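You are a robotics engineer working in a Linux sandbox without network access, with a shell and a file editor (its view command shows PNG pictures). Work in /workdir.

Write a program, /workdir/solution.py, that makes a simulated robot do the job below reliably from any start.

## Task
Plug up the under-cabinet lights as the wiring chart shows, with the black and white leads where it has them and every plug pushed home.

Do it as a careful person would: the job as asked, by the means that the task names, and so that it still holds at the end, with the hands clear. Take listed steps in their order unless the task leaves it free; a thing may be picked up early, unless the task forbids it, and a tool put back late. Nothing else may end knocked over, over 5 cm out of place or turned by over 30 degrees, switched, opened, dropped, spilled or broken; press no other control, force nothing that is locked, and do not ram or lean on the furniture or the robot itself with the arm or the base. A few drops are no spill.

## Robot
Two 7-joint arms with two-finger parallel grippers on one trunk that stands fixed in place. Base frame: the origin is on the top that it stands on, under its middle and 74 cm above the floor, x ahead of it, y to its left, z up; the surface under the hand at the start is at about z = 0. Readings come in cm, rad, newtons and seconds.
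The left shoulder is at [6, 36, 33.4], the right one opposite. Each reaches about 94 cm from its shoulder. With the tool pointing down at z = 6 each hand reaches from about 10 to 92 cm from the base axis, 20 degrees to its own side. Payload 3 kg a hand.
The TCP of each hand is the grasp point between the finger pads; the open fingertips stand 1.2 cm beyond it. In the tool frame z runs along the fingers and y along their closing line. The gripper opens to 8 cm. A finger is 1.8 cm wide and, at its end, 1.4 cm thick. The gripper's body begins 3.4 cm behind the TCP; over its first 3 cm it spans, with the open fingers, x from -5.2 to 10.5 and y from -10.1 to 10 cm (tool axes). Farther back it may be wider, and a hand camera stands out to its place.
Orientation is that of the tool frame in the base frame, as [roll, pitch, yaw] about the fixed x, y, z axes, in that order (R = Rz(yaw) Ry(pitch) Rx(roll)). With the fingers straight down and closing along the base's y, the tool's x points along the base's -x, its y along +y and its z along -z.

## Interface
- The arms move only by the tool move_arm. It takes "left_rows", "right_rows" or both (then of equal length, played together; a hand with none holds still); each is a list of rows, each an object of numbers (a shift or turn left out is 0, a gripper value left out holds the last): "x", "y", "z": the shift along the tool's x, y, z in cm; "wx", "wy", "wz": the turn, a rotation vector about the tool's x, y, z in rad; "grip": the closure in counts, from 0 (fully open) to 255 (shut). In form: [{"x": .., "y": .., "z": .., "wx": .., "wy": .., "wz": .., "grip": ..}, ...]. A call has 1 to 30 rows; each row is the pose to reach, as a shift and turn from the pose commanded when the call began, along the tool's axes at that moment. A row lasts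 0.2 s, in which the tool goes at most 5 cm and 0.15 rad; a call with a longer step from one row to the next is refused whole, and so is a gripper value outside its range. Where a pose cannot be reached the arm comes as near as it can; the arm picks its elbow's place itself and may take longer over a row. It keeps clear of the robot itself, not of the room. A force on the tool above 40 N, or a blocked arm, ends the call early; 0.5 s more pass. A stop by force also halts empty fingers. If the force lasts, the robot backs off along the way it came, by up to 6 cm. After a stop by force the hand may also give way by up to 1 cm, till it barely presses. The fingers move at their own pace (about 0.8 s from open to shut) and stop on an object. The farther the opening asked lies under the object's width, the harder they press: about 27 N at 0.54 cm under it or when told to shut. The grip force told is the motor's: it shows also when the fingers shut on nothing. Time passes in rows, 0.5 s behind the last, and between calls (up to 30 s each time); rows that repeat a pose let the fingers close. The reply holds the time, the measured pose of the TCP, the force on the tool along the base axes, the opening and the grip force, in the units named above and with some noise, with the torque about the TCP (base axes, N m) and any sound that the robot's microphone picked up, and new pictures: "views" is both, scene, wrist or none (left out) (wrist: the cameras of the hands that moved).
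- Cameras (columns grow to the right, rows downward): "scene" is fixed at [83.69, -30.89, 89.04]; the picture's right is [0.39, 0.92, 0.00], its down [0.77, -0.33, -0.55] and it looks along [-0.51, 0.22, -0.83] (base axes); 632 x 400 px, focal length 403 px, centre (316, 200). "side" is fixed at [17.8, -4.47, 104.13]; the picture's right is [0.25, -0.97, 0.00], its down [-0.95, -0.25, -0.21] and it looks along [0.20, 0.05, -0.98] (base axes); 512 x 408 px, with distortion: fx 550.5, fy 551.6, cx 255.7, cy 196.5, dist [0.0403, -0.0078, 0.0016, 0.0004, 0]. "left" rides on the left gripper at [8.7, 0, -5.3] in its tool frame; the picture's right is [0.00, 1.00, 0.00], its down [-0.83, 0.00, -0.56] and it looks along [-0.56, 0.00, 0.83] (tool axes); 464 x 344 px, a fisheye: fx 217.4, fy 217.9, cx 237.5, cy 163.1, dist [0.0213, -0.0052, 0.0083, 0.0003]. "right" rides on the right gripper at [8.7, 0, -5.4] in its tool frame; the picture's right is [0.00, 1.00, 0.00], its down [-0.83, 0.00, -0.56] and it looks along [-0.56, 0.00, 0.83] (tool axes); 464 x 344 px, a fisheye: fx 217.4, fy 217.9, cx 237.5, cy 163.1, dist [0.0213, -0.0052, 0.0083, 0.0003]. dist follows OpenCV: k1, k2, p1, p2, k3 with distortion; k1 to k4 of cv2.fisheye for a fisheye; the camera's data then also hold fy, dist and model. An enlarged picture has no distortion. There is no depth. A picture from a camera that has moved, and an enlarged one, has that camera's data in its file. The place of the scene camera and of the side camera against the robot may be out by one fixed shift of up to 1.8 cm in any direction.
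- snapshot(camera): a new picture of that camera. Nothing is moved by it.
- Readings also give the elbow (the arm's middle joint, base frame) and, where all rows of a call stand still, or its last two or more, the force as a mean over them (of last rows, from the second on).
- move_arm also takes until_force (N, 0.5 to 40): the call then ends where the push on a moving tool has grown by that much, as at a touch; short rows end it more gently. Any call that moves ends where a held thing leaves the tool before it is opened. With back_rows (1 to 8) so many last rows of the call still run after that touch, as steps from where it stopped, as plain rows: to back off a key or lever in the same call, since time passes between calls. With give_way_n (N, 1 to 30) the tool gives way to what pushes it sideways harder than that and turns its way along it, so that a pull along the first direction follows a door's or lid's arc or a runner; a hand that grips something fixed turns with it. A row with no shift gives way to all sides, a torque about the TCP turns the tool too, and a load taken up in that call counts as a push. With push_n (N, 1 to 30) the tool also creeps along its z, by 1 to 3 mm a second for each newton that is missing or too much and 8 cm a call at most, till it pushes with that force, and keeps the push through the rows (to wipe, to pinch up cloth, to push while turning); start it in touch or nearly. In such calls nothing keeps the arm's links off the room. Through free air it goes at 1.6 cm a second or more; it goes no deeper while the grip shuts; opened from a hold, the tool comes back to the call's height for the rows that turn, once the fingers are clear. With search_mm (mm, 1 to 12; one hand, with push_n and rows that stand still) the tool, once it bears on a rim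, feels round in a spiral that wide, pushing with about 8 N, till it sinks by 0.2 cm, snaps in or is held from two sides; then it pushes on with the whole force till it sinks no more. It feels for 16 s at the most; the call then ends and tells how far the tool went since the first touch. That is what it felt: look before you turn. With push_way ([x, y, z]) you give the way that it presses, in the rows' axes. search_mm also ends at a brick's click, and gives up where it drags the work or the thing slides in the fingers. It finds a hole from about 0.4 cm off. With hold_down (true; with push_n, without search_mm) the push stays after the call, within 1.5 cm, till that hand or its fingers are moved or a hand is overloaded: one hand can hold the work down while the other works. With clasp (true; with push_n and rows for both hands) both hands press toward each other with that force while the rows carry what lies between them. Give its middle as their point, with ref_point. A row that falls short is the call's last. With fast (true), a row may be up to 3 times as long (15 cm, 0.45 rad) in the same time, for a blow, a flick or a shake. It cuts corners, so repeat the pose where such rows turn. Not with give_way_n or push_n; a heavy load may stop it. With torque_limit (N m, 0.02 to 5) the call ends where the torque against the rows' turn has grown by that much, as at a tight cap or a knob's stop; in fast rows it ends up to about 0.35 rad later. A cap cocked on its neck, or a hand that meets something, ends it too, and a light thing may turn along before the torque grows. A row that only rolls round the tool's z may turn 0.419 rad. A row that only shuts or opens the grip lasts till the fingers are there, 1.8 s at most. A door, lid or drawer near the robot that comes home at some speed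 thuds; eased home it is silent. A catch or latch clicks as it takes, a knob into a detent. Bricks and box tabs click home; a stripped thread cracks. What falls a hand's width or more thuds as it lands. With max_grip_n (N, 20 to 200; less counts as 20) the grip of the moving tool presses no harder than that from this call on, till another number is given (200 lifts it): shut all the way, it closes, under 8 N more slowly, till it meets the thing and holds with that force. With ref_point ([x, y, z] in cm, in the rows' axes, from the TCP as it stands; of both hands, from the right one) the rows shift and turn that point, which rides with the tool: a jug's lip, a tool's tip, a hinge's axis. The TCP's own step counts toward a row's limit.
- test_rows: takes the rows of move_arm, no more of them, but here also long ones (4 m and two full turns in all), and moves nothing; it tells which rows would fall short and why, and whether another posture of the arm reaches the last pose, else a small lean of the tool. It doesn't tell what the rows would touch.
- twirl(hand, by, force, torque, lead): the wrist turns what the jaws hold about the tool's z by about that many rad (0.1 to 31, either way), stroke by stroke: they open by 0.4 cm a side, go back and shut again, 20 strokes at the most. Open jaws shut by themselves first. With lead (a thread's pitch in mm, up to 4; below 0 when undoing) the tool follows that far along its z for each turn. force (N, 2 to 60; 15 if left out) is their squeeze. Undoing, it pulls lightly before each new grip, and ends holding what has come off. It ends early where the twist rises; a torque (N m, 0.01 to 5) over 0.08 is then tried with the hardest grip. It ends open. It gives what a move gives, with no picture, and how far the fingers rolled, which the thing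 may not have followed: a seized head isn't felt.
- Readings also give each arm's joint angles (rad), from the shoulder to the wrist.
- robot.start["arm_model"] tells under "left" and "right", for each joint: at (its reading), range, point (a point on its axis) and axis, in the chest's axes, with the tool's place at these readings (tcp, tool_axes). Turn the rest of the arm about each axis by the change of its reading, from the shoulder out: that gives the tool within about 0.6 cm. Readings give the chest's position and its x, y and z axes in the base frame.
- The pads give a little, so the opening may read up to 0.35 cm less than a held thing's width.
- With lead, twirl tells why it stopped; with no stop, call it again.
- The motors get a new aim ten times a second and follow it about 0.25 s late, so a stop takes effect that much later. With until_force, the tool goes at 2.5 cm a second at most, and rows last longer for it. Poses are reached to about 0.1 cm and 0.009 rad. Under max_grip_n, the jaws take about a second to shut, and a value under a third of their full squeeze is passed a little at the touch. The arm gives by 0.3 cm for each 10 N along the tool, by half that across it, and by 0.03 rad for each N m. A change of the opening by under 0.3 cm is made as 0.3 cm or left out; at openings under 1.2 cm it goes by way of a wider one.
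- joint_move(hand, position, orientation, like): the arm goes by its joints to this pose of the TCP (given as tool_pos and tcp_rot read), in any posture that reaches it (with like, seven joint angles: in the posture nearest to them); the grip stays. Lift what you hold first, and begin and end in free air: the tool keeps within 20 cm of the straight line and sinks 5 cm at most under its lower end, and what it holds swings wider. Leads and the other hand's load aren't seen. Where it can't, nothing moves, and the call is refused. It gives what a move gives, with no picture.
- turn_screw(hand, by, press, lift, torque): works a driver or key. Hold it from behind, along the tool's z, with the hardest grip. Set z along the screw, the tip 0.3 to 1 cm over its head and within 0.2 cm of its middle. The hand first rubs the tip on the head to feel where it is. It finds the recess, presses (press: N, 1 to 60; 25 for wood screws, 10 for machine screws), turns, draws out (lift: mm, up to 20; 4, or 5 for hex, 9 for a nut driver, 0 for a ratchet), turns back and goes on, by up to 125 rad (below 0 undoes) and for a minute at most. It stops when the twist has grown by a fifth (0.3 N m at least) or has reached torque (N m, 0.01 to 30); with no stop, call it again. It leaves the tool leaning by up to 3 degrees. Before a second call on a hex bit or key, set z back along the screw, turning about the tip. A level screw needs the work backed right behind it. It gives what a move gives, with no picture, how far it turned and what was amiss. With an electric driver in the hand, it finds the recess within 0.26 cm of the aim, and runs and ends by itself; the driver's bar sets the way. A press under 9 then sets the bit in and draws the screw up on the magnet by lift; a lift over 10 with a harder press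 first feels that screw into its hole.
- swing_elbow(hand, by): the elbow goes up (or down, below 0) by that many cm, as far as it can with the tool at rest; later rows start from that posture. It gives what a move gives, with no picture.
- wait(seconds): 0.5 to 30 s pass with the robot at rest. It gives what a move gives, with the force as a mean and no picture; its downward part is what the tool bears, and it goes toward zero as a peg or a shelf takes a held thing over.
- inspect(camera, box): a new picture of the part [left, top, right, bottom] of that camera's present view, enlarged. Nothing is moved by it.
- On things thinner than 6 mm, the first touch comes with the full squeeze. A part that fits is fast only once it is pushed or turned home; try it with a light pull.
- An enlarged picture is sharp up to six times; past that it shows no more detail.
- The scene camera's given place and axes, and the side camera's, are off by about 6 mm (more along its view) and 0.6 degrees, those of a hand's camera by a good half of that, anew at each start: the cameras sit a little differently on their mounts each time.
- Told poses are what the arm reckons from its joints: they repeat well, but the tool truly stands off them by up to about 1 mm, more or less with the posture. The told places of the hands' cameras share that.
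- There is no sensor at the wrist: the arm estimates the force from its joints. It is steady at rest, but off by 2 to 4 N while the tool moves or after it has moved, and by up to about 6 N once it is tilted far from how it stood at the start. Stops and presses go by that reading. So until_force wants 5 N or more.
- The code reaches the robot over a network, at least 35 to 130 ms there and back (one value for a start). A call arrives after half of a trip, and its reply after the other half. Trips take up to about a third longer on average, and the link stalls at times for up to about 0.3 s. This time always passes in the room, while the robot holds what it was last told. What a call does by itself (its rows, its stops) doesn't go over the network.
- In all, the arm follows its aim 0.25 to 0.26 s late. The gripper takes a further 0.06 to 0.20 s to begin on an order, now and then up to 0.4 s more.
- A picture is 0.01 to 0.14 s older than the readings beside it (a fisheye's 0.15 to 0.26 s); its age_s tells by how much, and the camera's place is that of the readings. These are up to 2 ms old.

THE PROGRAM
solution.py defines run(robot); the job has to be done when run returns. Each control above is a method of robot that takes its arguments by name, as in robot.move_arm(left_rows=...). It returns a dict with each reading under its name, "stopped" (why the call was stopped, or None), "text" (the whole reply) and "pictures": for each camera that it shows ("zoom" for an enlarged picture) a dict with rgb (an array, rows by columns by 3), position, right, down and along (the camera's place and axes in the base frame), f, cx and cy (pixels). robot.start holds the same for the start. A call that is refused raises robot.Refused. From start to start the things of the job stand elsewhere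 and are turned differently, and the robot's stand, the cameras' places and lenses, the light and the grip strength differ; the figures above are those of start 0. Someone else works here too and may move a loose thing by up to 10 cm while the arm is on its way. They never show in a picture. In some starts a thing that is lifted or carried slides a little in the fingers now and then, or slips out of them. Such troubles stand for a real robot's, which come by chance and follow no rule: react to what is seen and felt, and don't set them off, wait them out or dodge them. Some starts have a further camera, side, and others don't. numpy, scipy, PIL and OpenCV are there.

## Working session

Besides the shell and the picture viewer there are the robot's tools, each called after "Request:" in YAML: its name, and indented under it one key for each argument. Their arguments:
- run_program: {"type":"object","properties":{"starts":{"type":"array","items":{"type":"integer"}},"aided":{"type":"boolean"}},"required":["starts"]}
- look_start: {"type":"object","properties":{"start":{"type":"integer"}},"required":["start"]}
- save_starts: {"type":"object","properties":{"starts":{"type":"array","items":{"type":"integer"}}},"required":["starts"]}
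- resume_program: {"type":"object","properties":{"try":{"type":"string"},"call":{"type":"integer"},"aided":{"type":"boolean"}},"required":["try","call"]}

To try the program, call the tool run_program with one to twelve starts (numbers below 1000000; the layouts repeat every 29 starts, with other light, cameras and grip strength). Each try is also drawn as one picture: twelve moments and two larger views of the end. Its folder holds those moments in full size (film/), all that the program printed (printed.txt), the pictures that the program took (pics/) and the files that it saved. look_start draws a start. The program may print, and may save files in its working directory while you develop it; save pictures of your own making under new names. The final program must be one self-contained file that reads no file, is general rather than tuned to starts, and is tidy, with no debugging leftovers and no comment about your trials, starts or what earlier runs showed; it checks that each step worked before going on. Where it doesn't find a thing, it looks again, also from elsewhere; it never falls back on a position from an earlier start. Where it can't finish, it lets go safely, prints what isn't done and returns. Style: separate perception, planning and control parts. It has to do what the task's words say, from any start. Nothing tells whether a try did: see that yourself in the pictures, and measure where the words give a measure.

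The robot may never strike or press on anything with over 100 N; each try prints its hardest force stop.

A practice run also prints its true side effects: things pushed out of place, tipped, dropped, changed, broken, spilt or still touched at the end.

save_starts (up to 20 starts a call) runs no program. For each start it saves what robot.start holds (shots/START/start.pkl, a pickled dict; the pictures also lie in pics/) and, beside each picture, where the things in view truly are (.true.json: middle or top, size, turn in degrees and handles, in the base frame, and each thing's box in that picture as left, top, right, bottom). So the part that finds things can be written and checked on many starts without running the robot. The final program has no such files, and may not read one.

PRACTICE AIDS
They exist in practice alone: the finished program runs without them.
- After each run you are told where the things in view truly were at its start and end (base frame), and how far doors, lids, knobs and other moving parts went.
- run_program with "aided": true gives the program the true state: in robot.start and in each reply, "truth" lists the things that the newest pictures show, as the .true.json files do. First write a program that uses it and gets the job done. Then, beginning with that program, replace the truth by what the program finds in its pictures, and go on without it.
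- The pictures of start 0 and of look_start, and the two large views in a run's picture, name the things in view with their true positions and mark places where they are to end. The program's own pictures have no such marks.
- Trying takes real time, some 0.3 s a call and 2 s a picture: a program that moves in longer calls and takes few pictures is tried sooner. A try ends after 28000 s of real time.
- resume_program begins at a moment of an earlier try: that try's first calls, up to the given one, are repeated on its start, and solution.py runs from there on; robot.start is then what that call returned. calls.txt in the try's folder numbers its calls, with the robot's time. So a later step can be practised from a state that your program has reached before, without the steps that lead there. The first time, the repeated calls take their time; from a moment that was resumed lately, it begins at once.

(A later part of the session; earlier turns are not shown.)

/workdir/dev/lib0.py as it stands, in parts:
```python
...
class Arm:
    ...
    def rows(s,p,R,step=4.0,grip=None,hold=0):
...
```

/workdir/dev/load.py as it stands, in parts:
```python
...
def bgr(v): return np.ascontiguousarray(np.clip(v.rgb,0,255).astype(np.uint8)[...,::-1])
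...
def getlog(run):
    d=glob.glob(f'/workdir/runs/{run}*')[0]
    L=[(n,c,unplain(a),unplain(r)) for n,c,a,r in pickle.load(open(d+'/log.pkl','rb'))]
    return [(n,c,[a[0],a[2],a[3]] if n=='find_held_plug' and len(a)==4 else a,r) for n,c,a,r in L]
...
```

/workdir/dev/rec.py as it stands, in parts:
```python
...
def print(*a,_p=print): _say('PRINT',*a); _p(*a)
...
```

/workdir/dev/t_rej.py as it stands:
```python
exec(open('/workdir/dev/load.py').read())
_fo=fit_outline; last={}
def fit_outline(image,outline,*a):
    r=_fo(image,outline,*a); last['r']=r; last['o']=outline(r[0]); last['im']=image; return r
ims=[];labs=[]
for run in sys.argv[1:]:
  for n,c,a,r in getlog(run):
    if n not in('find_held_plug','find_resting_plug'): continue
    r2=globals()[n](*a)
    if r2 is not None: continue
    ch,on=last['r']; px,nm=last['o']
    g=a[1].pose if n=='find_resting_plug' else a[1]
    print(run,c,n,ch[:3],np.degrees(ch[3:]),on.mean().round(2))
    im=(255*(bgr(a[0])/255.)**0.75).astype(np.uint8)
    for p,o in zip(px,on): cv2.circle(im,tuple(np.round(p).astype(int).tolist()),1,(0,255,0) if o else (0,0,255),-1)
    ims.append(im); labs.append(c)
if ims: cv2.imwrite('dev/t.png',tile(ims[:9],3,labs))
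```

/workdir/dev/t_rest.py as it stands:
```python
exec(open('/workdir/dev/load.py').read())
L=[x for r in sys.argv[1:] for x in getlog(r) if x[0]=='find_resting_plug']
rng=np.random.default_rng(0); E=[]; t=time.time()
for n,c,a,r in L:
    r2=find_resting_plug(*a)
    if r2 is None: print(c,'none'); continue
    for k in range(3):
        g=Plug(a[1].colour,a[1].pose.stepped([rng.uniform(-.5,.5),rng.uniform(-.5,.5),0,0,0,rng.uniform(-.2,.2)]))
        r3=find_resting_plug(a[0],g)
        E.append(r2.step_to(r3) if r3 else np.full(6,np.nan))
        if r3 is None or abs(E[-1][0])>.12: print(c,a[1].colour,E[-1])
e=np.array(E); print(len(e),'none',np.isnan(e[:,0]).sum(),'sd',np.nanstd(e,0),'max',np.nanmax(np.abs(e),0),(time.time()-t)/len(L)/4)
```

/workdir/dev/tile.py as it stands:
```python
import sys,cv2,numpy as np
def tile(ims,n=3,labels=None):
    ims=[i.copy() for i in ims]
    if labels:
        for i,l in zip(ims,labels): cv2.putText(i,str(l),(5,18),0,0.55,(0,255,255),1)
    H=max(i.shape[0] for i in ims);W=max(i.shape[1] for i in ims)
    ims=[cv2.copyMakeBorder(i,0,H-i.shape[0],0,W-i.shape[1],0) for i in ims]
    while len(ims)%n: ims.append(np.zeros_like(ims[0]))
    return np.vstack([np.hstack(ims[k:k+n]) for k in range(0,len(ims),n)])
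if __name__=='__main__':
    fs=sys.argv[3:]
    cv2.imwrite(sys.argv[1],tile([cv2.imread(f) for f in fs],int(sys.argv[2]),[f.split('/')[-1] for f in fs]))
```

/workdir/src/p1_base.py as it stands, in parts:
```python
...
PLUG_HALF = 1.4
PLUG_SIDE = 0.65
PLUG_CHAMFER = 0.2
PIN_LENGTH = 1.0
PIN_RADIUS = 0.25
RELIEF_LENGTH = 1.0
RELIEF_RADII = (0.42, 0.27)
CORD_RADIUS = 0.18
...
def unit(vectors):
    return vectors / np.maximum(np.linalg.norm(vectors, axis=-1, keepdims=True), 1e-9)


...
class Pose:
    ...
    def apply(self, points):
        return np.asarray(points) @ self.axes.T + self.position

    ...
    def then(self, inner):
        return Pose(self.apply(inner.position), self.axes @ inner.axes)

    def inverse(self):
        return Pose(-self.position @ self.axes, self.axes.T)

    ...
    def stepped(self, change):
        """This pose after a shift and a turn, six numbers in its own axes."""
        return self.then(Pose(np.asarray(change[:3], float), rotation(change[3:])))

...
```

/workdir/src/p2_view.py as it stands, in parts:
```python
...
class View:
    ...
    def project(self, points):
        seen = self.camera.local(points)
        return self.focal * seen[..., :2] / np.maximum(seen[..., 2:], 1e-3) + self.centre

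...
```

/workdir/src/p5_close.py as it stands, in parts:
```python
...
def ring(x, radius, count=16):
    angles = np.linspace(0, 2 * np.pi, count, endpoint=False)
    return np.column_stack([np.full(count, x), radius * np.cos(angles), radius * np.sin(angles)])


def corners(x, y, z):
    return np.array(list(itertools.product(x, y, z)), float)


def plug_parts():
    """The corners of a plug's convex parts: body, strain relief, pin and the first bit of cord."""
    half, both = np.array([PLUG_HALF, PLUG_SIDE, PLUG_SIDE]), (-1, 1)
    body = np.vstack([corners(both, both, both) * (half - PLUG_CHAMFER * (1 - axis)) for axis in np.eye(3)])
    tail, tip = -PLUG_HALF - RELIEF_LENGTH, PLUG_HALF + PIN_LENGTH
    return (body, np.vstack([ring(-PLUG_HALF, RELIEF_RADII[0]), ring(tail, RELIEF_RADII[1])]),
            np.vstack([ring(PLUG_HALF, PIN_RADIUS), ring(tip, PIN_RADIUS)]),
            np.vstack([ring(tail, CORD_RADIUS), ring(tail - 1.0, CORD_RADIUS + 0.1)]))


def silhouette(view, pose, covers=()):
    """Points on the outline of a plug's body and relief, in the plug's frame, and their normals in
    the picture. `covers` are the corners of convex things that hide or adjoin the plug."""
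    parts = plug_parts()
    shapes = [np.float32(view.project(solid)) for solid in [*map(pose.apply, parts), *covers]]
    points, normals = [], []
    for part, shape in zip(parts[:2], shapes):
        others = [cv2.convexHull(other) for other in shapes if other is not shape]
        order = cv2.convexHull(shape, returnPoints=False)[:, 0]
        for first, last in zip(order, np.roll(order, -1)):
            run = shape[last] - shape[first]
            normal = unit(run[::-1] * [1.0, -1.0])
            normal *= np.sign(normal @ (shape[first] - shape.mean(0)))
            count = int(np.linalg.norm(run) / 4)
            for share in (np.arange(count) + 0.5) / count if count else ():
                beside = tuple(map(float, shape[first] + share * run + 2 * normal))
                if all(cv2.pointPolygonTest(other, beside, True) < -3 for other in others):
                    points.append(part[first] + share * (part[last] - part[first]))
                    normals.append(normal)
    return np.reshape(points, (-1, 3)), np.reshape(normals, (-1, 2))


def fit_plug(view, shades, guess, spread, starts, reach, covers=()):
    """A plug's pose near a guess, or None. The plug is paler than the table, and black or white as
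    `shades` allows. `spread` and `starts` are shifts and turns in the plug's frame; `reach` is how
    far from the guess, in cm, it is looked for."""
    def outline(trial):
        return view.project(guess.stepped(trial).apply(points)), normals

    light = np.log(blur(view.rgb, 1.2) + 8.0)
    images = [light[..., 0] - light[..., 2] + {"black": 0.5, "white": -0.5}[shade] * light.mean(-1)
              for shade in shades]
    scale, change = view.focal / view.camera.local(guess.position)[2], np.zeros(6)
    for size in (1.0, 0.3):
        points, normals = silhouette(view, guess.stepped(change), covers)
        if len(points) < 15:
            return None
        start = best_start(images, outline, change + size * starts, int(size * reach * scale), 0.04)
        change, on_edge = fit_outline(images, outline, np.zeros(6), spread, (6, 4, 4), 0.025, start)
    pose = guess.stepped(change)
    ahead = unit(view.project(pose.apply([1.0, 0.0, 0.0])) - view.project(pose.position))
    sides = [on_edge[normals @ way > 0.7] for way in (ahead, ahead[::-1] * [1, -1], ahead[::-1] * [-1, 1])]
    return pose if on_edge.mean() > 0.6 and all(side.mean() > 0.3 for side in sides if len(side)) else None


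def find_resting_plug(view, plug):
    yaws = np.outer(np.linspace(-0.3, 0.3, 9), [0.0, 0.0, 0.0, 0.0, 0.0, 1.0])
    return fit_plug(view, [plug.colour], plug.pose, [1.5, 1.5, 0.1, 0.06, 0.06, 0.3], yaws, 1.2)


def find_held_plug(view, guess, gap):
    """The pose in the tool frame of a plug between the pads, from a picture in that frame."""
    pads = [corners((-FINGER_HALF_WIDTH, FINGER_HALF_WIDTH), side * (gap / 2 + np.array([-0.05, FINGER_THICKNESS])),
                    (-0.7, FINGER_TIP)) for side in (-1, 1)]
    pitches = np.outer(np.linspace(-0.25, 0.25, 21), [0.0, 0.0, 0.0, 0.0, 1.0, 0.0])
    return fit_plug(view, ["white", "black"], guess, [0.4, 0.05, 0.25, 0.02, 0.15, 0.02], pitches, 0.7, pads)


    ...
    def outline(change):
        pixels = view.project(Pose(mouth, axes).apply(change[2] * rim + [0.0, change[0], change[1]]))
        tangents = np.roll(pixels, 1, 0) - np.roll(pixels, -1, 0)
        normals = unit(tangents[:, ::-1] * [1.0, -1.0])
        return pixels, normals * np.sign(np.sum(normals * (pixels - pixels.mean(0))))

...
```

View /workdir/runs/015_start58/film.png

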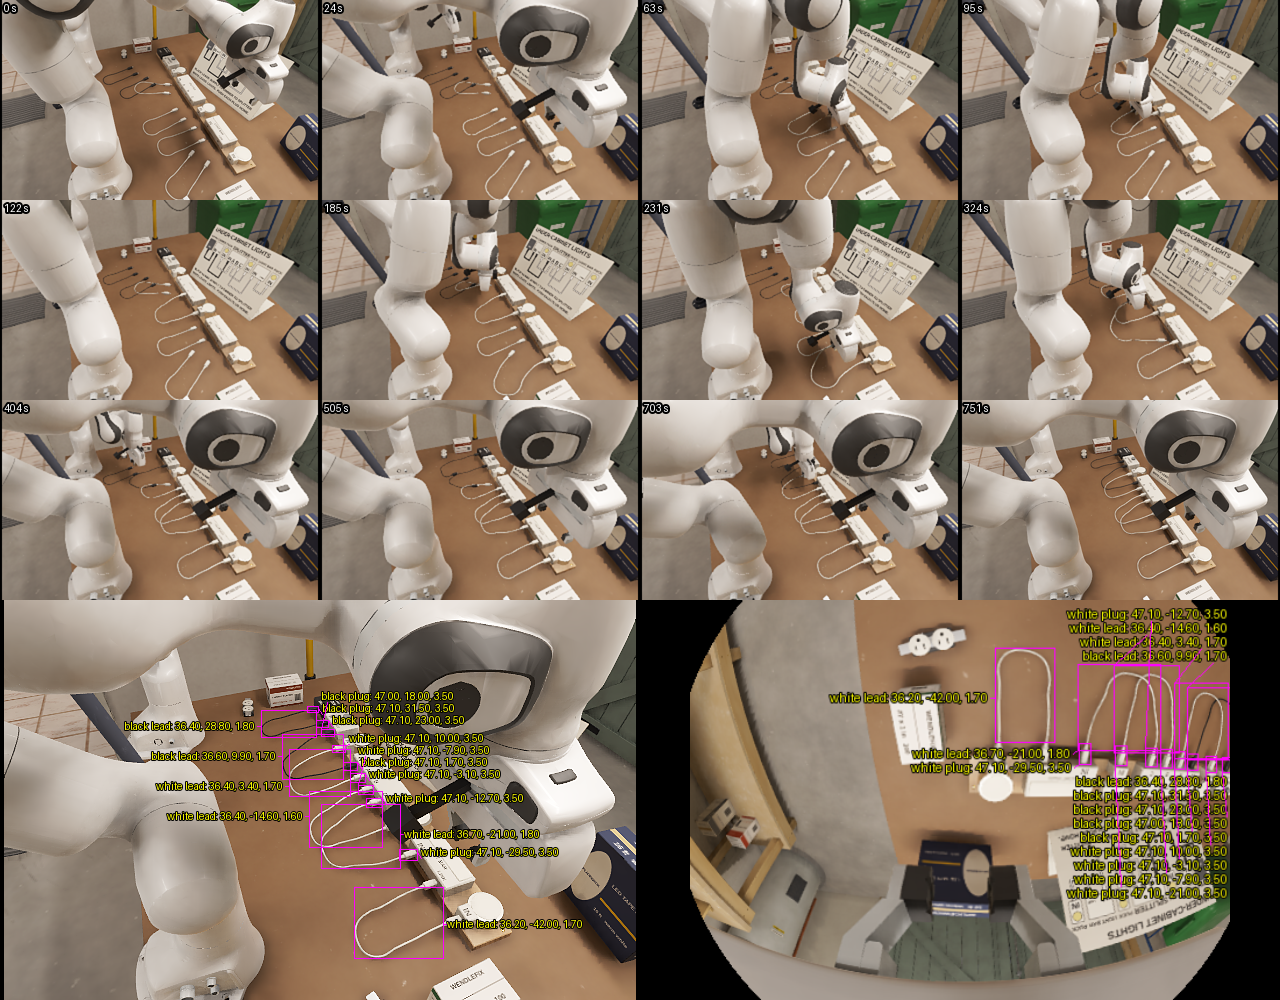

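```bash
cd /workdir && cat > dev/v_calls.py <<'EOF'
exec(open('/workdir/dev/load.py').read())
L=getlog(sys.argv[1]); lo,hi=int(sys.argv[2]),int(sys.argv[3])
for n,c,a,r in L:
    if n=='call' and lo<=c<=hi:
        side=a.get('hand') or ('left' if 'left_rows' in a else 'right'); rows=a.get(side+'_rows',[{}])
        last=rows[-1]
        print(c,side[0],len(rows),'to',np.array([last.get(k,0) for k in 'xyz']),'g',rows[0].get('grip'),a.get('until_force',''),'->',r[side+'_tool_pos'],np.degrees(r[side+'_tcp_rot']).round(0),'F',r[side+'_contact_force'],'gap',r[side+'_finger_gap'],'t',r['time'],'J',np.round(r[side+'_joint angles'],1) if os.environ.get('J') else '',(r.get('stopped') or '')[:40],r.get('heard') or '')
EOF
J=1 python3 dev/v_calls.py 015_start58 192 197; echo; J=1 python3 dev/v_calls.py 015_start58 244 256; echo;  python3 dev/v_calls.py 015_start58 304 309; grep -B4 -A3 "PRINT The" runs/015_start63/log.txt runs/015_start75/log.txt -h | grep -v "^leads" | cut -c1-230
```

```text
192 l 4 to [0.17 0.12 1.94] g 182  -> [29.63, 20.33, 9.07] [ 176.   -4. -168.] F [2.6, 1.8, 1.0] gap 2.27 t 404.3 J [ 0.2 -0.1  0.5  3.   0.2  0.4  0.7]  
193 l 18 to [-0.53 -0.46  7.37] g None 6.0 -> [29.69, 20.39, 1.63] [ 180.   -0. -168.] F [-0.5, 2.1, -0.1] gap 2.27 t 408.4 J [ 0.7  0.3 -0.3  3.  -0.7 -0.1  1.3]  
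194 l 2 to [0 0 0] g 255  -> [29.7, 20.39, 1.64] [ 180.   -0. -168.] F [-0.8, 2.9, 0.4] gap 1.26 t 409.7 J [ 0.7  0.3 -0.3  3.  -0.7 -0.1  1.3]  
195 l 7 to [ 3.    0.01 -0.29] g None 8.0 -> [29.46, 20.32, 1.69] [-180.   -0. -168.] F [0.6, 0.8, 3.0] gap 1.22 t 410.8 J [ 0.7  0.3 -0.3  3.  -0.7 -0.1  1.3] stopped in row 3 (left hand): the force  
196 l 1 to [ 0.   -0.   -0.05] g None 6.0 -> [29.46, 20.33, 1.69] [ 180.   -0. -168.] F [0.5, 0.8, 2.8] gap 1.22 t 411.6 J [ 0.7  0.3 -0.3  3.  -0.7 -0.1  1.3]  
197 l 2 to [0 0 0] g 185  -> [29.45, 20.33, 1.68] [ 180.   -0. -168.] F [-1.4, 0.9, 2.3] gap 2.23 t 412.8 J [ 0.7  0.3 -0.3  3.  -0.7 -0.1  1.3]  

244 r 5 to [ 4.4  -2.24 -0.2 ] g 204  -> [25.02, 20.07, 10.95] [180.  -0. 157.] F [-0.9, 0.1, -0.5] gap 1.58 t 511.9 J [ 0.7  0.6  0.6  2.  -0.5  0.7  2. ]  
245 r 21 to [ 0.01 -0.02  8.87] g None 6.0 -> [24.98, 20.12, 2.09] [180.  -0. 158.] F [-0.7, 0.5, -0.3] gap 1.58 t 516.7 J [ 1.   0.7  0.2  2.  -0.3  0.5  1.8]  
246 r 13 to [-0.03 -0.04  0.96] g None 5.0 -> [24.96, 20.11, 1.25] [180.   0. 157.] F [1.2, -0.4, -0.9] gap 1.58 t 520.1 J [ 1.   0.7  0.2  2.  -0.3  0.5  1.9] stopped in row 13 (right hand): the forc 
247 r 2 to [0 0 0] g 255  -> [24.95, 20.11, 1.25] [180.   0. 157.] F [1.5, -0.2, -1.1] gap 0.18 t 521.3 J [ 1.   0.7  0.2  2.  -0.3  0.5  1.9]  
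248 r 1 to [-0.   0.  -0.5] g None  -> [24.96, 20.12, 1.75] [180.   0. 157.] F [1.8, -0.4, -1.2] gap 0.18 t 522.1 J [ 1.   0.7  0.2  2.  -0.3  0.5  1.9]  
249 r 10 to [ 4.78  0.92 -0.01] g None 7.0 -> [22.28, 21.85, 1.71] [-180.    0.  147.] F [0.5, -1.1, -0.6] gap 0.18 t 524.5 J [ 1.2  0.7  0.1  2.  -0.1  0.5  1.9]  
250 r 4 to [ 1.68  0.08 -0.04] g None 7.0 -> [22.28, 21.85, 1.7] [-180.    0.  147.] F [0.5, -1.2, -0.6] gap 0.18 t 525.3 J [ 1.2  0.7  0.1  2.  -0.1  0.5  1.9]  
251 r 1 to [0.   0.   0.35] g None 6.0 -> [22.29, 21.86, 1.4] [-180.    0.  147.] F [-0.6, -0.6, -0.4] gap 0.18 t 526.1 J [ 1.3  0.7  0.   2.  -0.   0.5  1.9]  
252 r 2 to [0 0 0] g 185  -> [22.28, 21.86, 1.39] [-180.    0.  147.] F [-0.6, -0.7, -0.4] gap 2.2 t 527.2 J [ 1.3  0.7  0.   2.  -0.   0.5  1.9]  
253 r 3 to [-0.01 -0.   -3.  ] g None  -> [22.26, 21.9, 4.4] [-180.    0.  147.] F [-1.7, 0.1, -0.4] gap 2.2 t 528.4 J [ 1.3  0.6 -0.   2.   0.   0.5  1.9]  
254 r 2 to [ 0.   0.  -6.6] g None  -> [22.25, 21.84, 10.99] [-180.    0.  147.] F [-0.2, 0.0, -0.6] gap 2.2 t 529.4 J [ 1.3  0.5 -0.   2.   0.   0.6  1.9]  
255 r 16 to [-21.98 -12.18 -42.59] g 0  -> [34.01, -0.29, 53.6] [180. -28. 180.] F [0.7, -1.6, -1.0] gap 7.99 t 533.2 J [ 0.9 -0.1 -0.1  1.6  0.3  1.9  0.8]  

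304 l 4 to [ 3.44 -0.15 -0.03] g 204  -> [41.04, 6.41, 11.04] [180.   0. 152.] F [3.4, -0.1, -2.1] gap 1.58 t 632.9 J   
305 l 21 to [-0.04 -0.05  8.96] g None 6.0 -> [41.13, 6.3, 2.05] [-180.    0.  152.] F [1.0, 0.8, 1.0] gap 1.58 t 637.7 J   
306 l 12 to [0.09 0.05 0.92] g None 5.0 -> [41.07, 6.33, 1.56] [-180.    0.  152.] F [2.0, 2.1, 2.2] gap 1.58 t 640.3 J  stopped in row 10 (left hand): the force 
307 l 2 to [0 0 0] g 255  -> [41.03, 6.31, 1.64] [180.   0. 152.] F [1.9, 0.9, 3.1] gap 0.0 t 641.7 J   
308 l 2 to [0 0 0] g 185  -> [41.05, 6.31, 1.63] [180.   0. 152.] F [2.1, 1.7, 3.7] gap 2.2 t 643.1 J   
309 l 4 to [-0.01  0.01 -3.  ] g None  -> [41.05, 6.41, 4.54] [180.   0. 152.] F [2.3, 2.9, -0.5] gap 2.2 t 644.5 J   
== call 67 step DIMMER IN black left [31.8 32.8] yaw -45 clash 0.0 pitch 0.22 cost -0.16
69 resting_plug NONE
PRINT The plug for DIMMER IN needs another try: the plug isn't where it lay
== call 75 step PUCK 2 white right [37.9 -6.9] yaw -30 clash 0.0 pitch 0.0 cost 0.26
--
mouth [ 48.26 -35.94   3.48] [-0.05 -0.06 -0.02]
268 held_plug [ 0.17  0.02 -0.  ] [-0.1  7.2 -0.6]
mouth [ 48.26 -35.96   3.49] [-0.05 -0.08 -0.01]
  call 271 right stopped: it sank and bears again, or is held from two sides; the commanded pose heard: None [46.46, -35.97, 4.11] F [-1.2, -0.5, 0.0] gap 1.2 [0.54, -0.06, -0.09]
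PRINT The plug for PUCK 3 needs another try: the plug didn't snap home
279 resting_plug NONE
281 resting_plug NONE
283 resting_plug NONE
--
== call 327 step DIMMER IN black right [31.4 33. ] yaw -45 clash 0.0 pitch -0.12 cost 1.88 DRAG 2.0 0.0 [4.58 6.56]
329 resting_plug [ 0.61  0.01 -0.16] [-0.3 -2.3 -1. ]
  call 332 right stopped: the force on the tool changed by as much as was asked; the commanded p heard: None [29.39, 35.04, 1.33] F [0.3, -1.2, 2.1] gap 1.61
PRINT The plug for DIMMER IN needs another try: the hand fell short
== call 344 step DIMMER IN black left [36.3 36.8] yaw -25 clash 0.0 pitch 0.0 cost 0.55
--
== call 276 step SPLITTER IN black left [38.1 -0.2] yaw 10 clash 0.0 pitch 0.0 cost 1.06 DRAG 2.0 0.0 [-3.85  3.19]
279 resting_plug NONE
PRINT The plug for SPLITTER IN needs another try: the plug isn't where it lay
  call 286 unwind left [1.229, -0.087, -0.463, 1.632, 0.319, 1.939, 0.833] [34.08, 0.11, 53.44] 613.3
```

```bash
cd /workdir && grep -A14 "== call 25[0-9]\|== call 26[0-9]" runs/015_start63/log.txt | grep -v "^leads" | cut -c1-200;  python3 dev/v_calls.py 015_start63 260 278; cat > dev/v_pick.py <<'EOF'
# v_pick.py RUN:call ... : close pictures with the fitted (green) or guessed (red) outline
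exec(open('/workdir/dev/load.py').read())
ims=[];labs=[];logs={}
for arg in sys.argv[1:]:
    run,cs=arg.split(':'); L=logs.setdefault(run,None) or getlog(run); logs[run]=L
    for call in map(int,cs.split(',')):
        for n,c,a,r in L:
            if c!=call or n not in('find_resting_plug','find_held_plug'): continue
            v=a[0]; im=(255*(bgr(v)/255.)**0.75).astype(np.uint8); r2=globals()[n](*a)
            pose=r2 or (a[1].pose if n=='find_resting_plug' else a[1])
            for p in v.project(pose.apply(silhouette(v,pose)[0])): cv2.circle(im,tuple(np.round(p).astype(int).tolist()),1,(0,255,0) if r2 else (0,0,255),-1)
            ims.append(im); labs.append(f'{run[-4:]}:{c}')
cv2.imwrite('dev/t.png',tile(ims[:9],3,labs))
EOF
python3 dev/v_pick.py 015_start63:69,260,266,268 015_start75:279 015_start58:176
```

```text
== call 258 step PUCK 3 white right [ 33.9 -36.1] yaw -45 clash 0.0 pitch 0.12 cost -0.3
260 resting_plug [ 0.16 -0.12  0.04] [-0.3  1.6  1. ]
roll -0.08
266 held_plug [ 0.06  0.   -0.06] [0.1 2.4 0. ]
mouth [ 48.26 -35.94   3.48] [-0.05 -0.06 -0.02]
268 held_plug [ 0.17  0.02 -0.  ] [-0.1  7.2 -0.6]
mouth [ 48.26 -35.96   3.49] [-0.05 -0.08 -0.01]
  call 271 right stopped: it sank and bears again, or is held from two sides; the commanded pose heard: None [46.46, -35.97, 4.11] F [-1.2, -0.5, 0.0] gap 1.2 [0.54, -0.06, -0.09]
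PRINT The plug for PUCK 3 needs another try: the plug didn't snap home
279 resting_plug NONE
281 resting_plug NONE
283 resting_plug NONE
== call 287 step PUCK 3 white left [ 34.  -36.2] yaw -45 clash 0.0 pitch 0.0 cost 1.43 DRAG 2.0 0.0 [2.82 4.13]
261 r 4 to [-0.11  0.    2.1 ] g 182  -> [33.83, -36.21, 8.94] [-179.   -8.  136.] F [-0.2, -0.1, 0.6] gap 2.3 t 524.6 J   
262 r 18 to [-1.02  0.09  7.38] g None 6.0 -> [33.86, -36.22, 1.52] [-180.   -7.  136.] F [0.1, -1.2, 0.5] gap 2.3 t 528.8 J   
263 r 2 to [0 0 0] g 255  -> [33.86, -36.22, 1.52] [-180.   -7.  136.] F [0.1, -1.2, 0.5] gap 1.2 t 530.1 J   
264 r 11 to [ 0.66 -0.02 -5.44] g None 8.0 -> [33.79, -36.25, 7.03] [180.  -7. 136.] F [-0.6, 0.9, 1.2] gap 1.2 t 532.9 J   
265 r 12 to [-2.55  3.12 -0.4 ] g None 8.0 -> [37.91, -35.83, 7.1] [-175.   -7.  179.] F [-1.3, -0.1, -0.3] gap 1.2 t 535.8 J   
267 r 17 to [-6.25  0.21  1.96] g None 8.0 -> [43.82, -35.81, 4.37] [-175.   -4.  180.] F [-0.1, -1.2, -0.2] gap 1.2 t 540.2 J   
269 r 5 to [-0.96 -0.11 -0.02] g None 6.0 -> [44.82, -35.94, 4.3] [-175.    3. -179.] F [-1.0, -2.4, 0.0] gap 1.2 t 542.0 J   
270 r 8 to [-1.06  0.    0.02] g None 6.0 -> [45.88, -35.92, 4.32] [-175.    3. -179.] F [-1.3, -0.8, 0.6] gap 1.2 t 544.2 J   
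271 r 2 to [0 0 0] g None  -> [46.46, -35.97, 4.11] [-175.   -1. -180.] F [-1.2, -0.5, 0.0] gap 1.2 t 549.3 J  stopped in row 2 (right hand): it sank a 
272 r 9 to [4.15 0.05 0.08] g None  -> [42.37, -35.95, 4.07] [-175.   -1. -180.] F [0.5, 0.7, 0.9] gap 1.2 t 551.6 J   
273 r 19 to [ 8.56 -0.43 -2.76] g None 8.0 -> [33.78, -36.22, 6.97] [-180.   -7.  136.] F [-0.3, 0.1, -0.1] gap 1.2 t 556.0 J   
274 r 11 to [-0.61  0.03  5.31] g None 6.0 -> [33.8, -36.2, 1.67] [-180.   -7.  136.] F [0.6, 0.7, -0.1] gap 1.2 t 558.7 J   
275 r 2 to [0 0 0] g 185  -> [33.79, -36.19, 1.67] [-180.   -7.  136.] F [0.6, 0.7, 0.0] gap 2.21 t 559.9 J   
276 r 4 to [ 0.34 -0.02 -2.98] g None  -> [33.8, -36.22, 4.63] [-180.   -7.  136.] F [-0.3, 0.2, -0.9] gap 2.21 t 561.2 J   
277 r 2 to [ 0.73 -0.04 -6.33] g None  -> [33.77, -36.25, 11.04] [-178.   -8.  136.] F [-1.0, 1.1, -0.2] gap 2.21 t 562.2 J   
278 r 9 to [-9.11  9.35 -1.55] g 182  -> [46.93, -35.9, 10.91] [180.  -0. 180.] F [-1.1, -1.1, 1.0] gap 2.21 t 564.6 J   
```

View /workdir/dev/t.png

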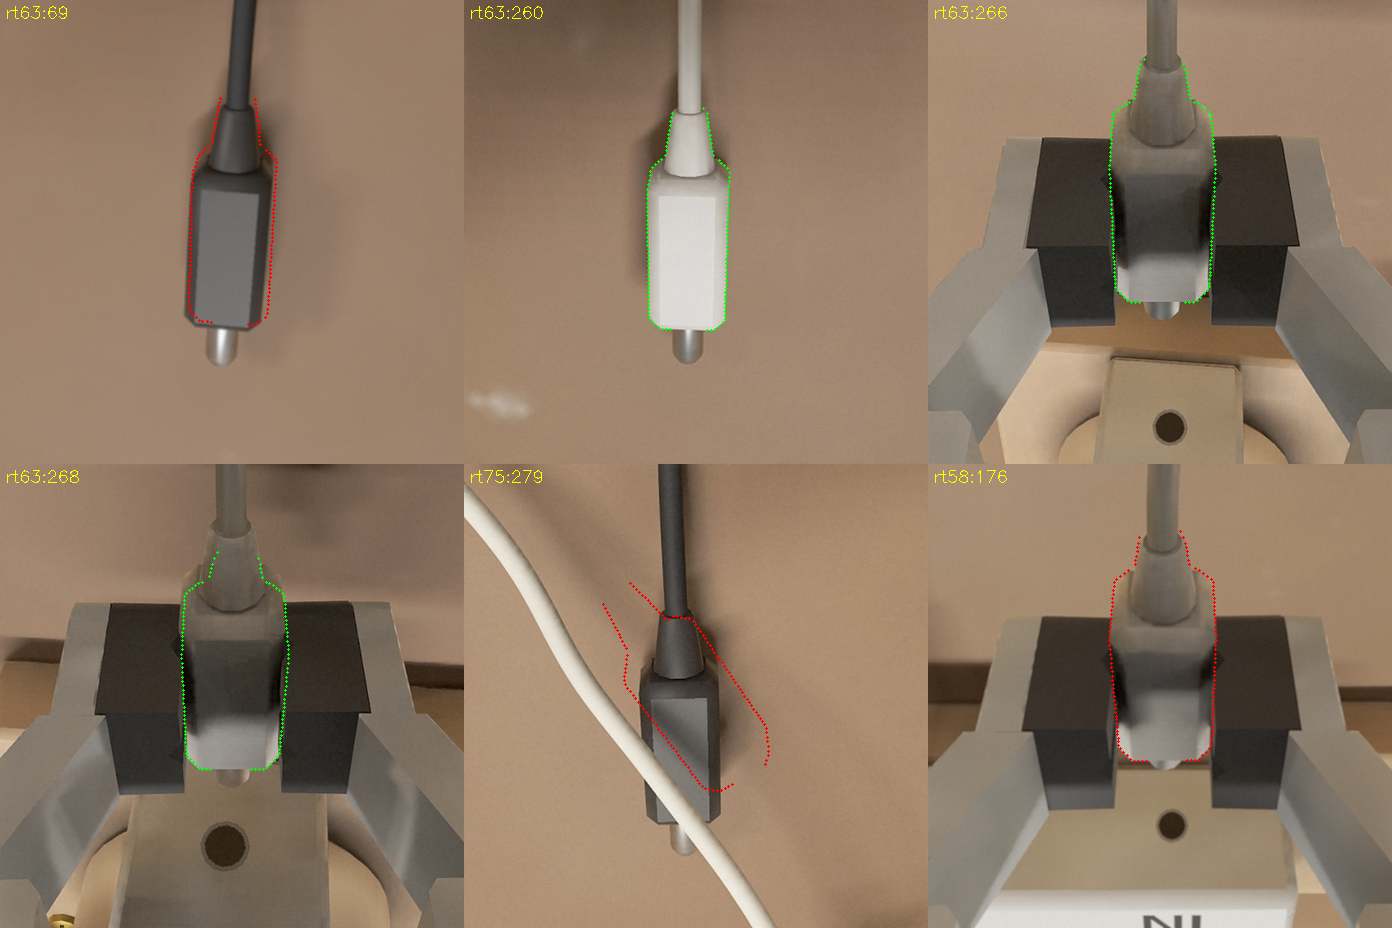

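```bash
cd /workdir && cat > dev/v_dbg.py <<'EOF'
# v_dbg.py RUN:call ... : every stage of a plug fit
exec(open('/workdir/dev/load.py').read())
_fo=fit_outline; ims=[];labs=[]
def fit_outline(images,outline,g,sp,re,mr,start):
    r=_fo(images,outline,g,sp,re,mr,start); px,nm=outline(r[0]); im=(255*(bgr(V)/255.)**0.75).astype(np.uint8)
    for p in outline(start[0])[0]+start[1]: cv2.circle(im,tuple(np.round(p).astype(int).tolist()),0,(255,0,0),-1)
    for p,o in zip(px,r[1]): cv2.circle(im,tuple(np.round(p).astype(int).tolist()),1,(0,255,0) if o else (0,0,255),-1)
    print(C,'start',start[0],start[1],'fit',r[0],r[1].mean().round(2),len(px)); ims.append(im[30:400,60:400]); labs.append(C); last[0]=images
    return r
last=[0]
for arg in sys.argv[1:]:
    run,cs=arg.split(':'); L=getlog(run)
    for C in map(int,cs.split(',')):
        for n,c,a,r in L:
            if c==C and n in('find_resting_plug','find_held_plug'):
                V=a[0]; globals()[n](*a)
                for i in last[0]: ims.append(cv2.cvtColor(cv2.normalize(i,None,0,255,cv2.NORM_MINMAX).astype(np.uint8),cv2.COLOR_GRAY2BGR)[30:400,60:400]); labs.append('im')
cv2.imwrite('dev/t.png',tile(ims[:12],4,labs))
EOF
python3 dev/v_dbg.py 015_start63:268 015_start58:176 015_start63:69
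```

```text
268 start [0.  0.  0.  0.  0.1 0. ] [0. 8.] fit [ 0.15  0.   -0.05 -0.    0.06 -0.  ] 0.59 41
268 start [ 0.15  0.   -0.05 -0.    0.11 -0.  ] [3. 5.] fit [ 0.17  0.02 -0.   -0.    0.13 -0.01] 0.8 35
176 start [0.   0.   0.   0.   0.18 0.  ] [ 1. 15.] fit [ 0.12 -0.01  0.09 -0.    0.16 -0.01] 0.52 44
176 start [ 0.12 -0.01  0.09 -0.    0.08 -0.01] [ 3. -3.] fit [ 0.13  0.01 -0.   -0.    0.06 -0.01] 0.56 36
69 start [0. 0. 0. 0. 0. 0.] [-4.  8.] fit [ 0.22 -0.07 -0.12 -0.04  0.09 -0.03] 0.98 120
69 start [ 0.22 -0.07 -0.12 -0.04  0.09 -0.03] [-1.  3.] fit [ 0.34 -0.08 -0.1  -0.01 -0.03 -0.03] 0.88 112
```

View /workdir/dev/t.png

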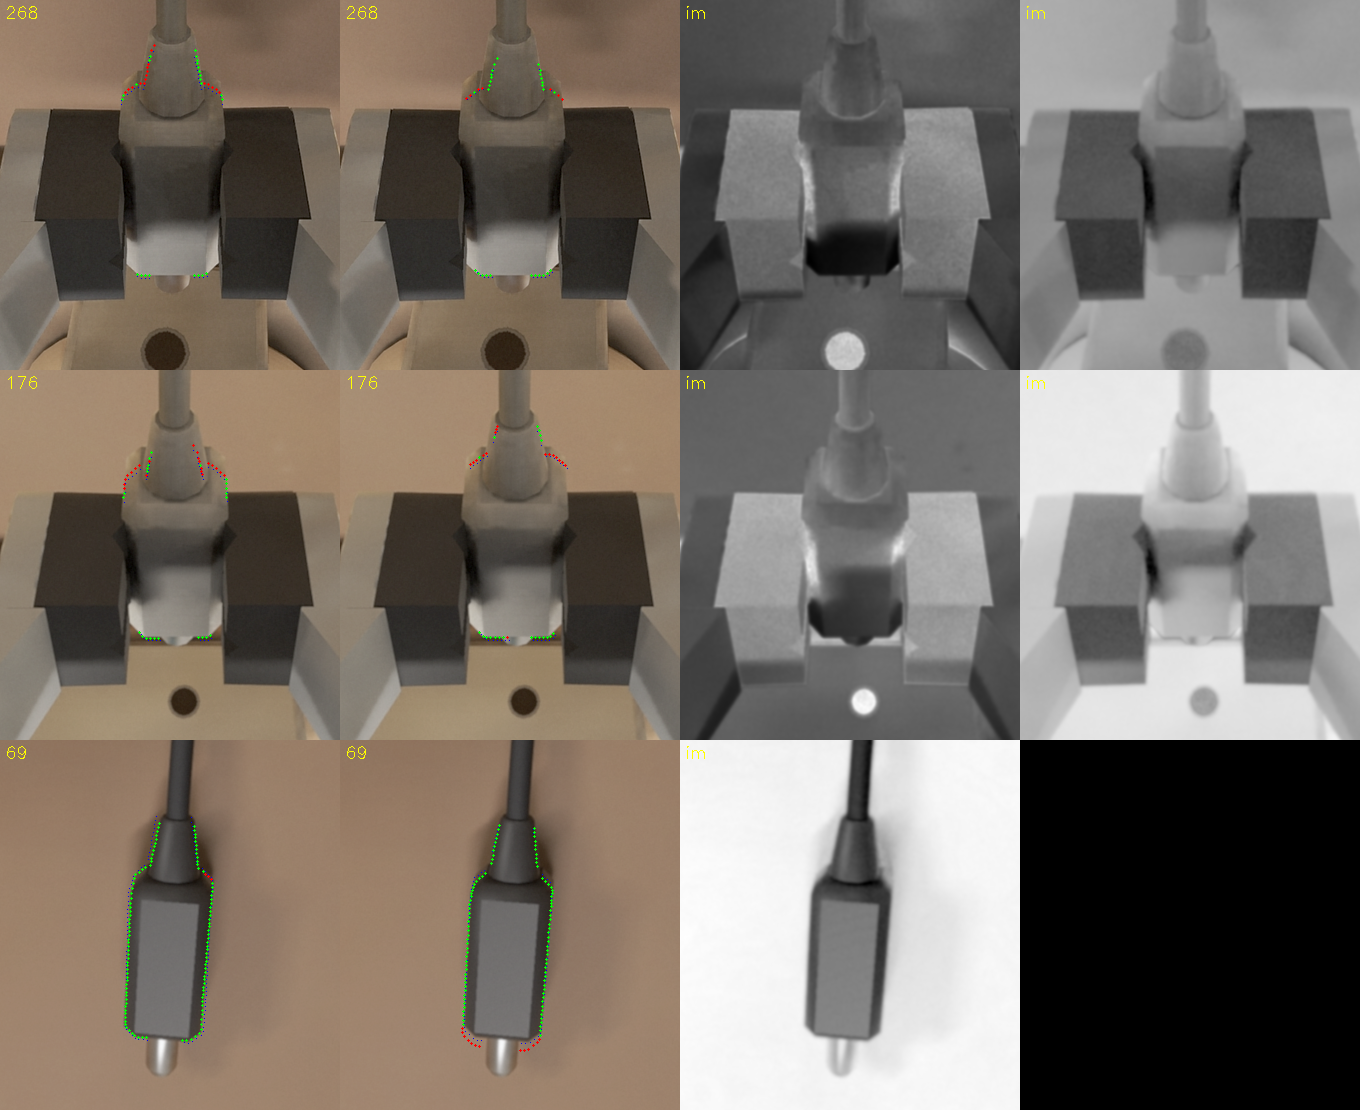

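```bash
cd /workdir && python3 - <<'EOF'
p='src/p5_close.py'; s=open(p).read()
old=s[s.index('def plug_parts'):s.index('def fit_plug')]
new='''def plug_parts():
    """The corners of a plug's convex parts: those whose outline is fitted (body, strain relief and
    the cord's straight beginning), and those that only adjoin them (pin and more cord)."""
    def cone(start, end, radii):
        return np.vstack([ring(start, radii[0]), ring(end, radii[1])])

    half, both = np.array([PLUG_HALF, PLUG_SIDE, PLUG_SIDE]), (-1, 1)
    body = np.vstack([corners(both, both, both) * (half - PLUG_CHAMFER * (1 - axis)) for axis in np.eye(3)])
    tail = -PLUG_HALF - RELIEF_LENGTH
    return ([body, cone(-PLUG_HALF, tail, RELIEF_RADII), cone(tail, tail - 0.8, 2 * [CORD_RADIUS])],
            [cone(PLUG_HALF, PLUG_HALF + PIN_LENGTH, 2 * [PIN_RADIUS]), cone(tail - 0.8, tail - 2.0, 2 * [CORD_RADIUS])])


def silhouette(view, pose, covers=()):
    """Points on a plug's outline, in the plug's frame, and their normals in the picture. `covers`
    are the corners of convex things that hide or adjoin the plug. The body's lower rear edge is
    left out, as it takes on the table's tint."""
    fitted, adjoining = plug_parts()
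    shapes = [np.float32(view.project(solid)) for solid in [*map(pose.apply, fitted + adjoining), *covers]]
    points, normals = [], []
    for part, shape in zip(fitted, shapes):
        others = [cv2.convexHull(other) for other in shapes if other is not shape]
        order = cv2.convexHull(shape, returnPoints=False)[:, 0]
        for first, last in zip(order, np.roll(order, -1)):
            if np.all(part[[first, last]][:, [0, 2]] < [-PLUG_SIDE, -RELIEF_RADII[0]]):
                continue
            run = shape[last] - shape[first]
            normal = unit(run[::-1] * [1.0, -1.0])
            normal *= np.sign(normal @ (shape[first] - shape.mean(0)))
            count = int(np.linalg.norm(run) / 4)
            for share in (np.arange(count) + 0.5) / count if count else ():
                beside = tuple(map(float, shape[first] + share * run + 2 * normal))
                if all(cv2.pointPolygonTest(other, beside, True) < -2 for other in others):
                    points.append(part[first] + share * (part[last] - part[first]))
                    normals.append(normal)
    return np.reshape(points, (-1, 3)), np.reshape(normals, (-1, 2))


'''
s=s.replace(old,new)
s=s.replace('''    return fit_plug(view, ["white", "black"], guess, [0.4, 0.05, 0.25, 0.02, 0.15, 0.02], pitches, 0.7, pads)
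''','''    fits = (fit_plug(view, ["white", "black"], guess, [0.4 * size, 0.05, 0.25 * size, 0.02, 0.15 * size, 0.02],
                     size * pitches, 0.7 * size, pads) for size in (0.15, 1.0))
    return next(filter(None, fits), None)
''').replace('''"""The pose in the tool frame of a plug between the pads, from a picture in that frame."""''','''"""The pose in the tool frame of a plug between the pads, from a picture in that frame. It is
    first looked for right at the guess, then as far off as it may have slid."""''')
s=s.replace("[1.5, 1.5, 0.1, 0.06, 0.06, 0.3]","[1.5, 1.5, 0.1, 0.06, 0.04, 0.3]")
open(p,'w').write(s)
EOF
R="014_start7 014_start9 015_start58 015_start60 015_start63 015_start75"
cat > dev/t_held.py <<'EOF'
# reference = the first held guess of each insertion, levelled; perturbation test
exec(open('/workdir/dev/load.py').read())
rng=np.random.default_rng(0)
def err(ref,r):
    e=ref.inverse().then(r); return np.r_[e.apply([2.4,0,0])[[0,2]]-[2.4,0],np.degrees(Rotation.from_matrix(e.axes).as_rotvec()[1])]
E={0:[],1:[]}; t=time.time(); N=0
for run in sys.argv[1:]:
  pc=-9
  for n,c,a,r in getlog(run):
    if n!='find_held_plug': continue
    if c-pc>3: ref=a[1]
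    pc=c; N+=1
    r2=find_held_plug(a[0],ref,a[2])
    E[0].append(err(ref,r2) if r2 else np.full(3,np.nan))
    d=np.array([rng.uniform(-.4,.4),0,rng.uniform(-.3,.3),0,rng.uniform(-.15,.15),0])
    r3=find_held_plug(a[0],ref.stepped(d),a[2])
    E[1].append(err(ref,r3) if r3 else np.full(3,np.nan))
    if not (np.abs(E[0][-1])<[.2,.12,3]).all() or not (np.abs(E[1][-1])<[.45,.2,6]).all(): print(run,c,E[0][-1],'|',E[1][-1],'from',err(ref,ref.stepped(d)))
for k,e in E.items():
    e=np.array(e); print(k,len(e),'none',np.isnan(e[:,0]).sum(),'mean',np.nanmean(e,0),'sd',np.nanstd(e,0),'max',np.nanmax(np.abs(e),0))
print((time.time()-t)/N/2)
EOF
(python3 dev/t_held.py 015_start58 015_start60 015_start63 015_start75 > /tmp/h.txt &  python3 dev/t_rej.py $R; wait; cat /tmp/h.txt)
```

```text
015_start58 243 find_resting_plug [-0.03  0.05  0.05] [ 5.35 -0.26 -3.56] 0.64
015_start63 279 find_resting_plug [1.65 0.97 0.  ] [ 0.18 -0.16  4.37] 0.15
015_start63 281 find_resting_plug [ 2.3  -0.77  0.01] [ -0.19   0.14 -23.89] 0.15
015_start63 283 find_resting_plug [1.64 0.84 0.01] [ 0.07  0.1  15.74] 0.14
015_start75 279 find_resting_plug [-0.79 -0.12 -0.01] [ -1.38   0.13 -15.28] 0.23
015_start58 34 [-0.04 -0.13  1.82] | [ 0.25 -0.22 -0.56] from [ 0.09  0.19 -7.89]
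015_start58 36 [-0.04 -0.13  1.78] | [-0.41 -0.06  5.9 ] from [-0.41 -0.11  7.09]
015_start58 56 [-0.05 -0.14  1.85] | [ 0.02 -0.17  1.47] from [ 0.32  0.55 -8.55]
015_start58 114 [-0.04 -0.12  1.74] | [ 0.26 -0.22 -0.54] from [ 0.07 -0.43  8.55]
015_start58 116 [-0.04 -0.13  1.73] | [ 0.06 -0.17  0.93] from [0.38 0.   2.59]
015_start58 137 [-0.06 -0.12  1.24] | [ 0.09 -0.17 -0.33] from [ 0.17  0.15 -3.26]
015_start58 178 [ 0.   -0.01  0.3 ] | [ 0.32 -0.21  1.34] from [ 0.31 -0.25  2.12]
015_start58 289 [ 0.04 -0.17  0.21] | [-0.07  0.08 -6.69] from [-0.09  0.11 -7.03]
015_start58 291 [-0.07 -0.13  1.31] | [ 0.01 -0.18  1.19] from [ 0.06 -0.24  2.96]
015_start60 114 [-0.02 -0.09  1.32] | [-0.37 -0.05  6.7 ] from [-0.3  0.   6.7]
015_start60 137 [ 0.01 -0.16 -0.52] | [ 0.01 -0.16 -0.41] from [ 0.01 -0.34  7.41]
015_start60 156 [ 0.17 -0.17  1.25] | [ 0.1   0.54 -6.25] from [-0.37  0.06  1.97]
015_start60 158 [ 0.03 -0.05  0.99] | [ 0.04  0.27 -2.17] from [-0.4   0.48 -8.32]
015_start60 177 [ 0.03 -0.18 -0.44] | [ 0.03 -0.19  0.01] from [ 0.19 -0.3   7.38]
015_start60 179 [ 0.05 -0.2  -1.03] | [ 0.    0.43 -9.45] from [-0.37  0.52 -7.45]
015_start60 198 [-0.08 -0.11  0.85] | [-0.09 -0.25  6.17] from [-0.15 -0.38  8.01]
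015_start60 240 [ 0.01  0.04 -0.62] | [ 0.22  0.22 -4.32] from [ 0.24  0.19 -3.64]
015_start63 55 [-0.01  0.05 -1.16] | [ 0.09 -0.22  0.36] from [-0.41  0.22 -7.24]
015_start63 57 [-0.07 -0.12  1.35] | [ 0.08 -0.26  2.85] from [ 0.12 -0.28  3.48]
015_start63 86 [ 0.01 -0.06  1.01] | [nan nan nan] from [-0.35 -0.02 -1.21]
015_start63 105 [-0.06 -0.12  1.5 ] | [ 0.   -0.16  1.34] from [-0.02  0.09  4.74]
015_start63 107 [-0.06 -0.14  1.8 ] | [ 0.04 -0.19  1.09] from [-0.17 -0.4   6.24]
015_start63 125 [ 0.11 -0.24 -0.17] | [ 0.22  0.07 -2.65] from [ 0.3   0.12 -2.68]
015_start63 127 [ 0.1  -0.25  0.12] | [ 0.13 -0.26 -0.27] from [ 0.39  0.12 -5.45]
015_start63 189 [-0.04 -0.13  1.75] | [ 0.1  -0.19  0.44] from [ 0.06 -0.2   0.45]
015_start63 208 [ 0.1  -0.22 -0.4 ] | [ 0.12 -0.22 -0.55] from [-0.01 -0.59  8.28]
015_start63 210 [ 0.07 -0.22  0.14] | [ 0.12 -0.25 -0.18] from [ 0.05 -0.49  4.69]
015_start63 230 [-0.09 -0.16  1.93] | [-0.06 -0.18  1.9 ] from [-0.26  0.32 -5.24]
015_start63 354 [ 0.16 -0.14  0.34] | [ 0.21 -0.16 -0.05] from [ 0.28 -0.31  7.09]
015_start75 59 [-0.05 -0.11  1.3 ] | [ 0.11 -0.25  3.03] from [ 0.13 -0.26  3.62]
015_start75 61 [-0.06 -0.12  1.47] | [-0.07 -0.2   4.54] from [-0.04 -0.2   4.98]
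015_start75 82 [-0.09 -0.12  0.99] | [ 0.12 -0.48  9.84] from [ 0.22 -0.36  8.4 ]
015_start75 163 [-0.09 -0.12  1.42] | [-0.15 -0.11  2.25] from [-0.15  0.38 -4.72]
015_start75 265 [-0.05 -0.08  0.78] | [ 0.16 -0.29  4.14] from [ 0.15 -0.32  4.6 ]
0 98 none 0 mean [-0.03 -0.09  0.83] sd [0.05 0.06 0.71] max [0.17 0.25 1.93]
1 98 none 1 mean [ 0.04 -0.11  0.53] sd [0.14 0.13 2.72] max [0.41 0.54 9.84]
0.19636348194005537
```

```bash
cd /workdir && (python3 dev/t_rest.py 015_start63 015_start58 > /tmp/h.txt & python3 dev/t_rest.py 014_start9 015_start60; wait; cat /tmp/h.txt); python3 dev/v_dbg.py 015_start58:243  015_start63:268,69
```

```text
333 white [nan nan nan nan nan nan]
156 none 1 sd [0.02 0.01 0.03 0.04 0.01 0.  ] max [0.06 0.03 0.09 0.1  0.02 0.01] 0.4199127360032155
279 none
281 none
283 none
243 none
171 none 0 sd [0.02 0.01 0.03 0.04 0.01 0.  ] max [0.09 0.04 0.12 0.11 0.02 0.01] 0.4001156687736511
243 start [ 0.    0.    0.    0.    0.   -0.08] [-1. -3.] fit [-0.03  0.05  0.05  0.09 -0.   -0.06] 0.63 138
243 start [-0.03  0.05  0.05  0.09 -0.   -0.06] [-1. -1.] fit [-0.03  0.05  0.05  0.09 -0.   -0.06] 0.64 139
268 start [ 0.    0.    0.    0.   -0.01  0.  ] [-1.  1.] fit [-0.   -0.   -0.01  0.   -0.01  0.  ] 0.84 55
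268 start [-0.   -0.   -0.01  0.   -0.01  0.  ] [0. 2.] fit [-0.   -0.   -0.01  0.   -0.01  0.  ] 0.81 57
69 start [0. 0. 0. 0. 0. 0.] [-2.  6.] fit [ 0.19 -0.07 -0.12 -0.04  0.04 -0.03] 1.0 135
69 start [ 0.19 -0.07 -0.12 -0.04  0.04 -0.03] [1. 1.] fit [ 0.26 -0.07 -0.23  0.02  0.03 -0.02] 1.0 131
```

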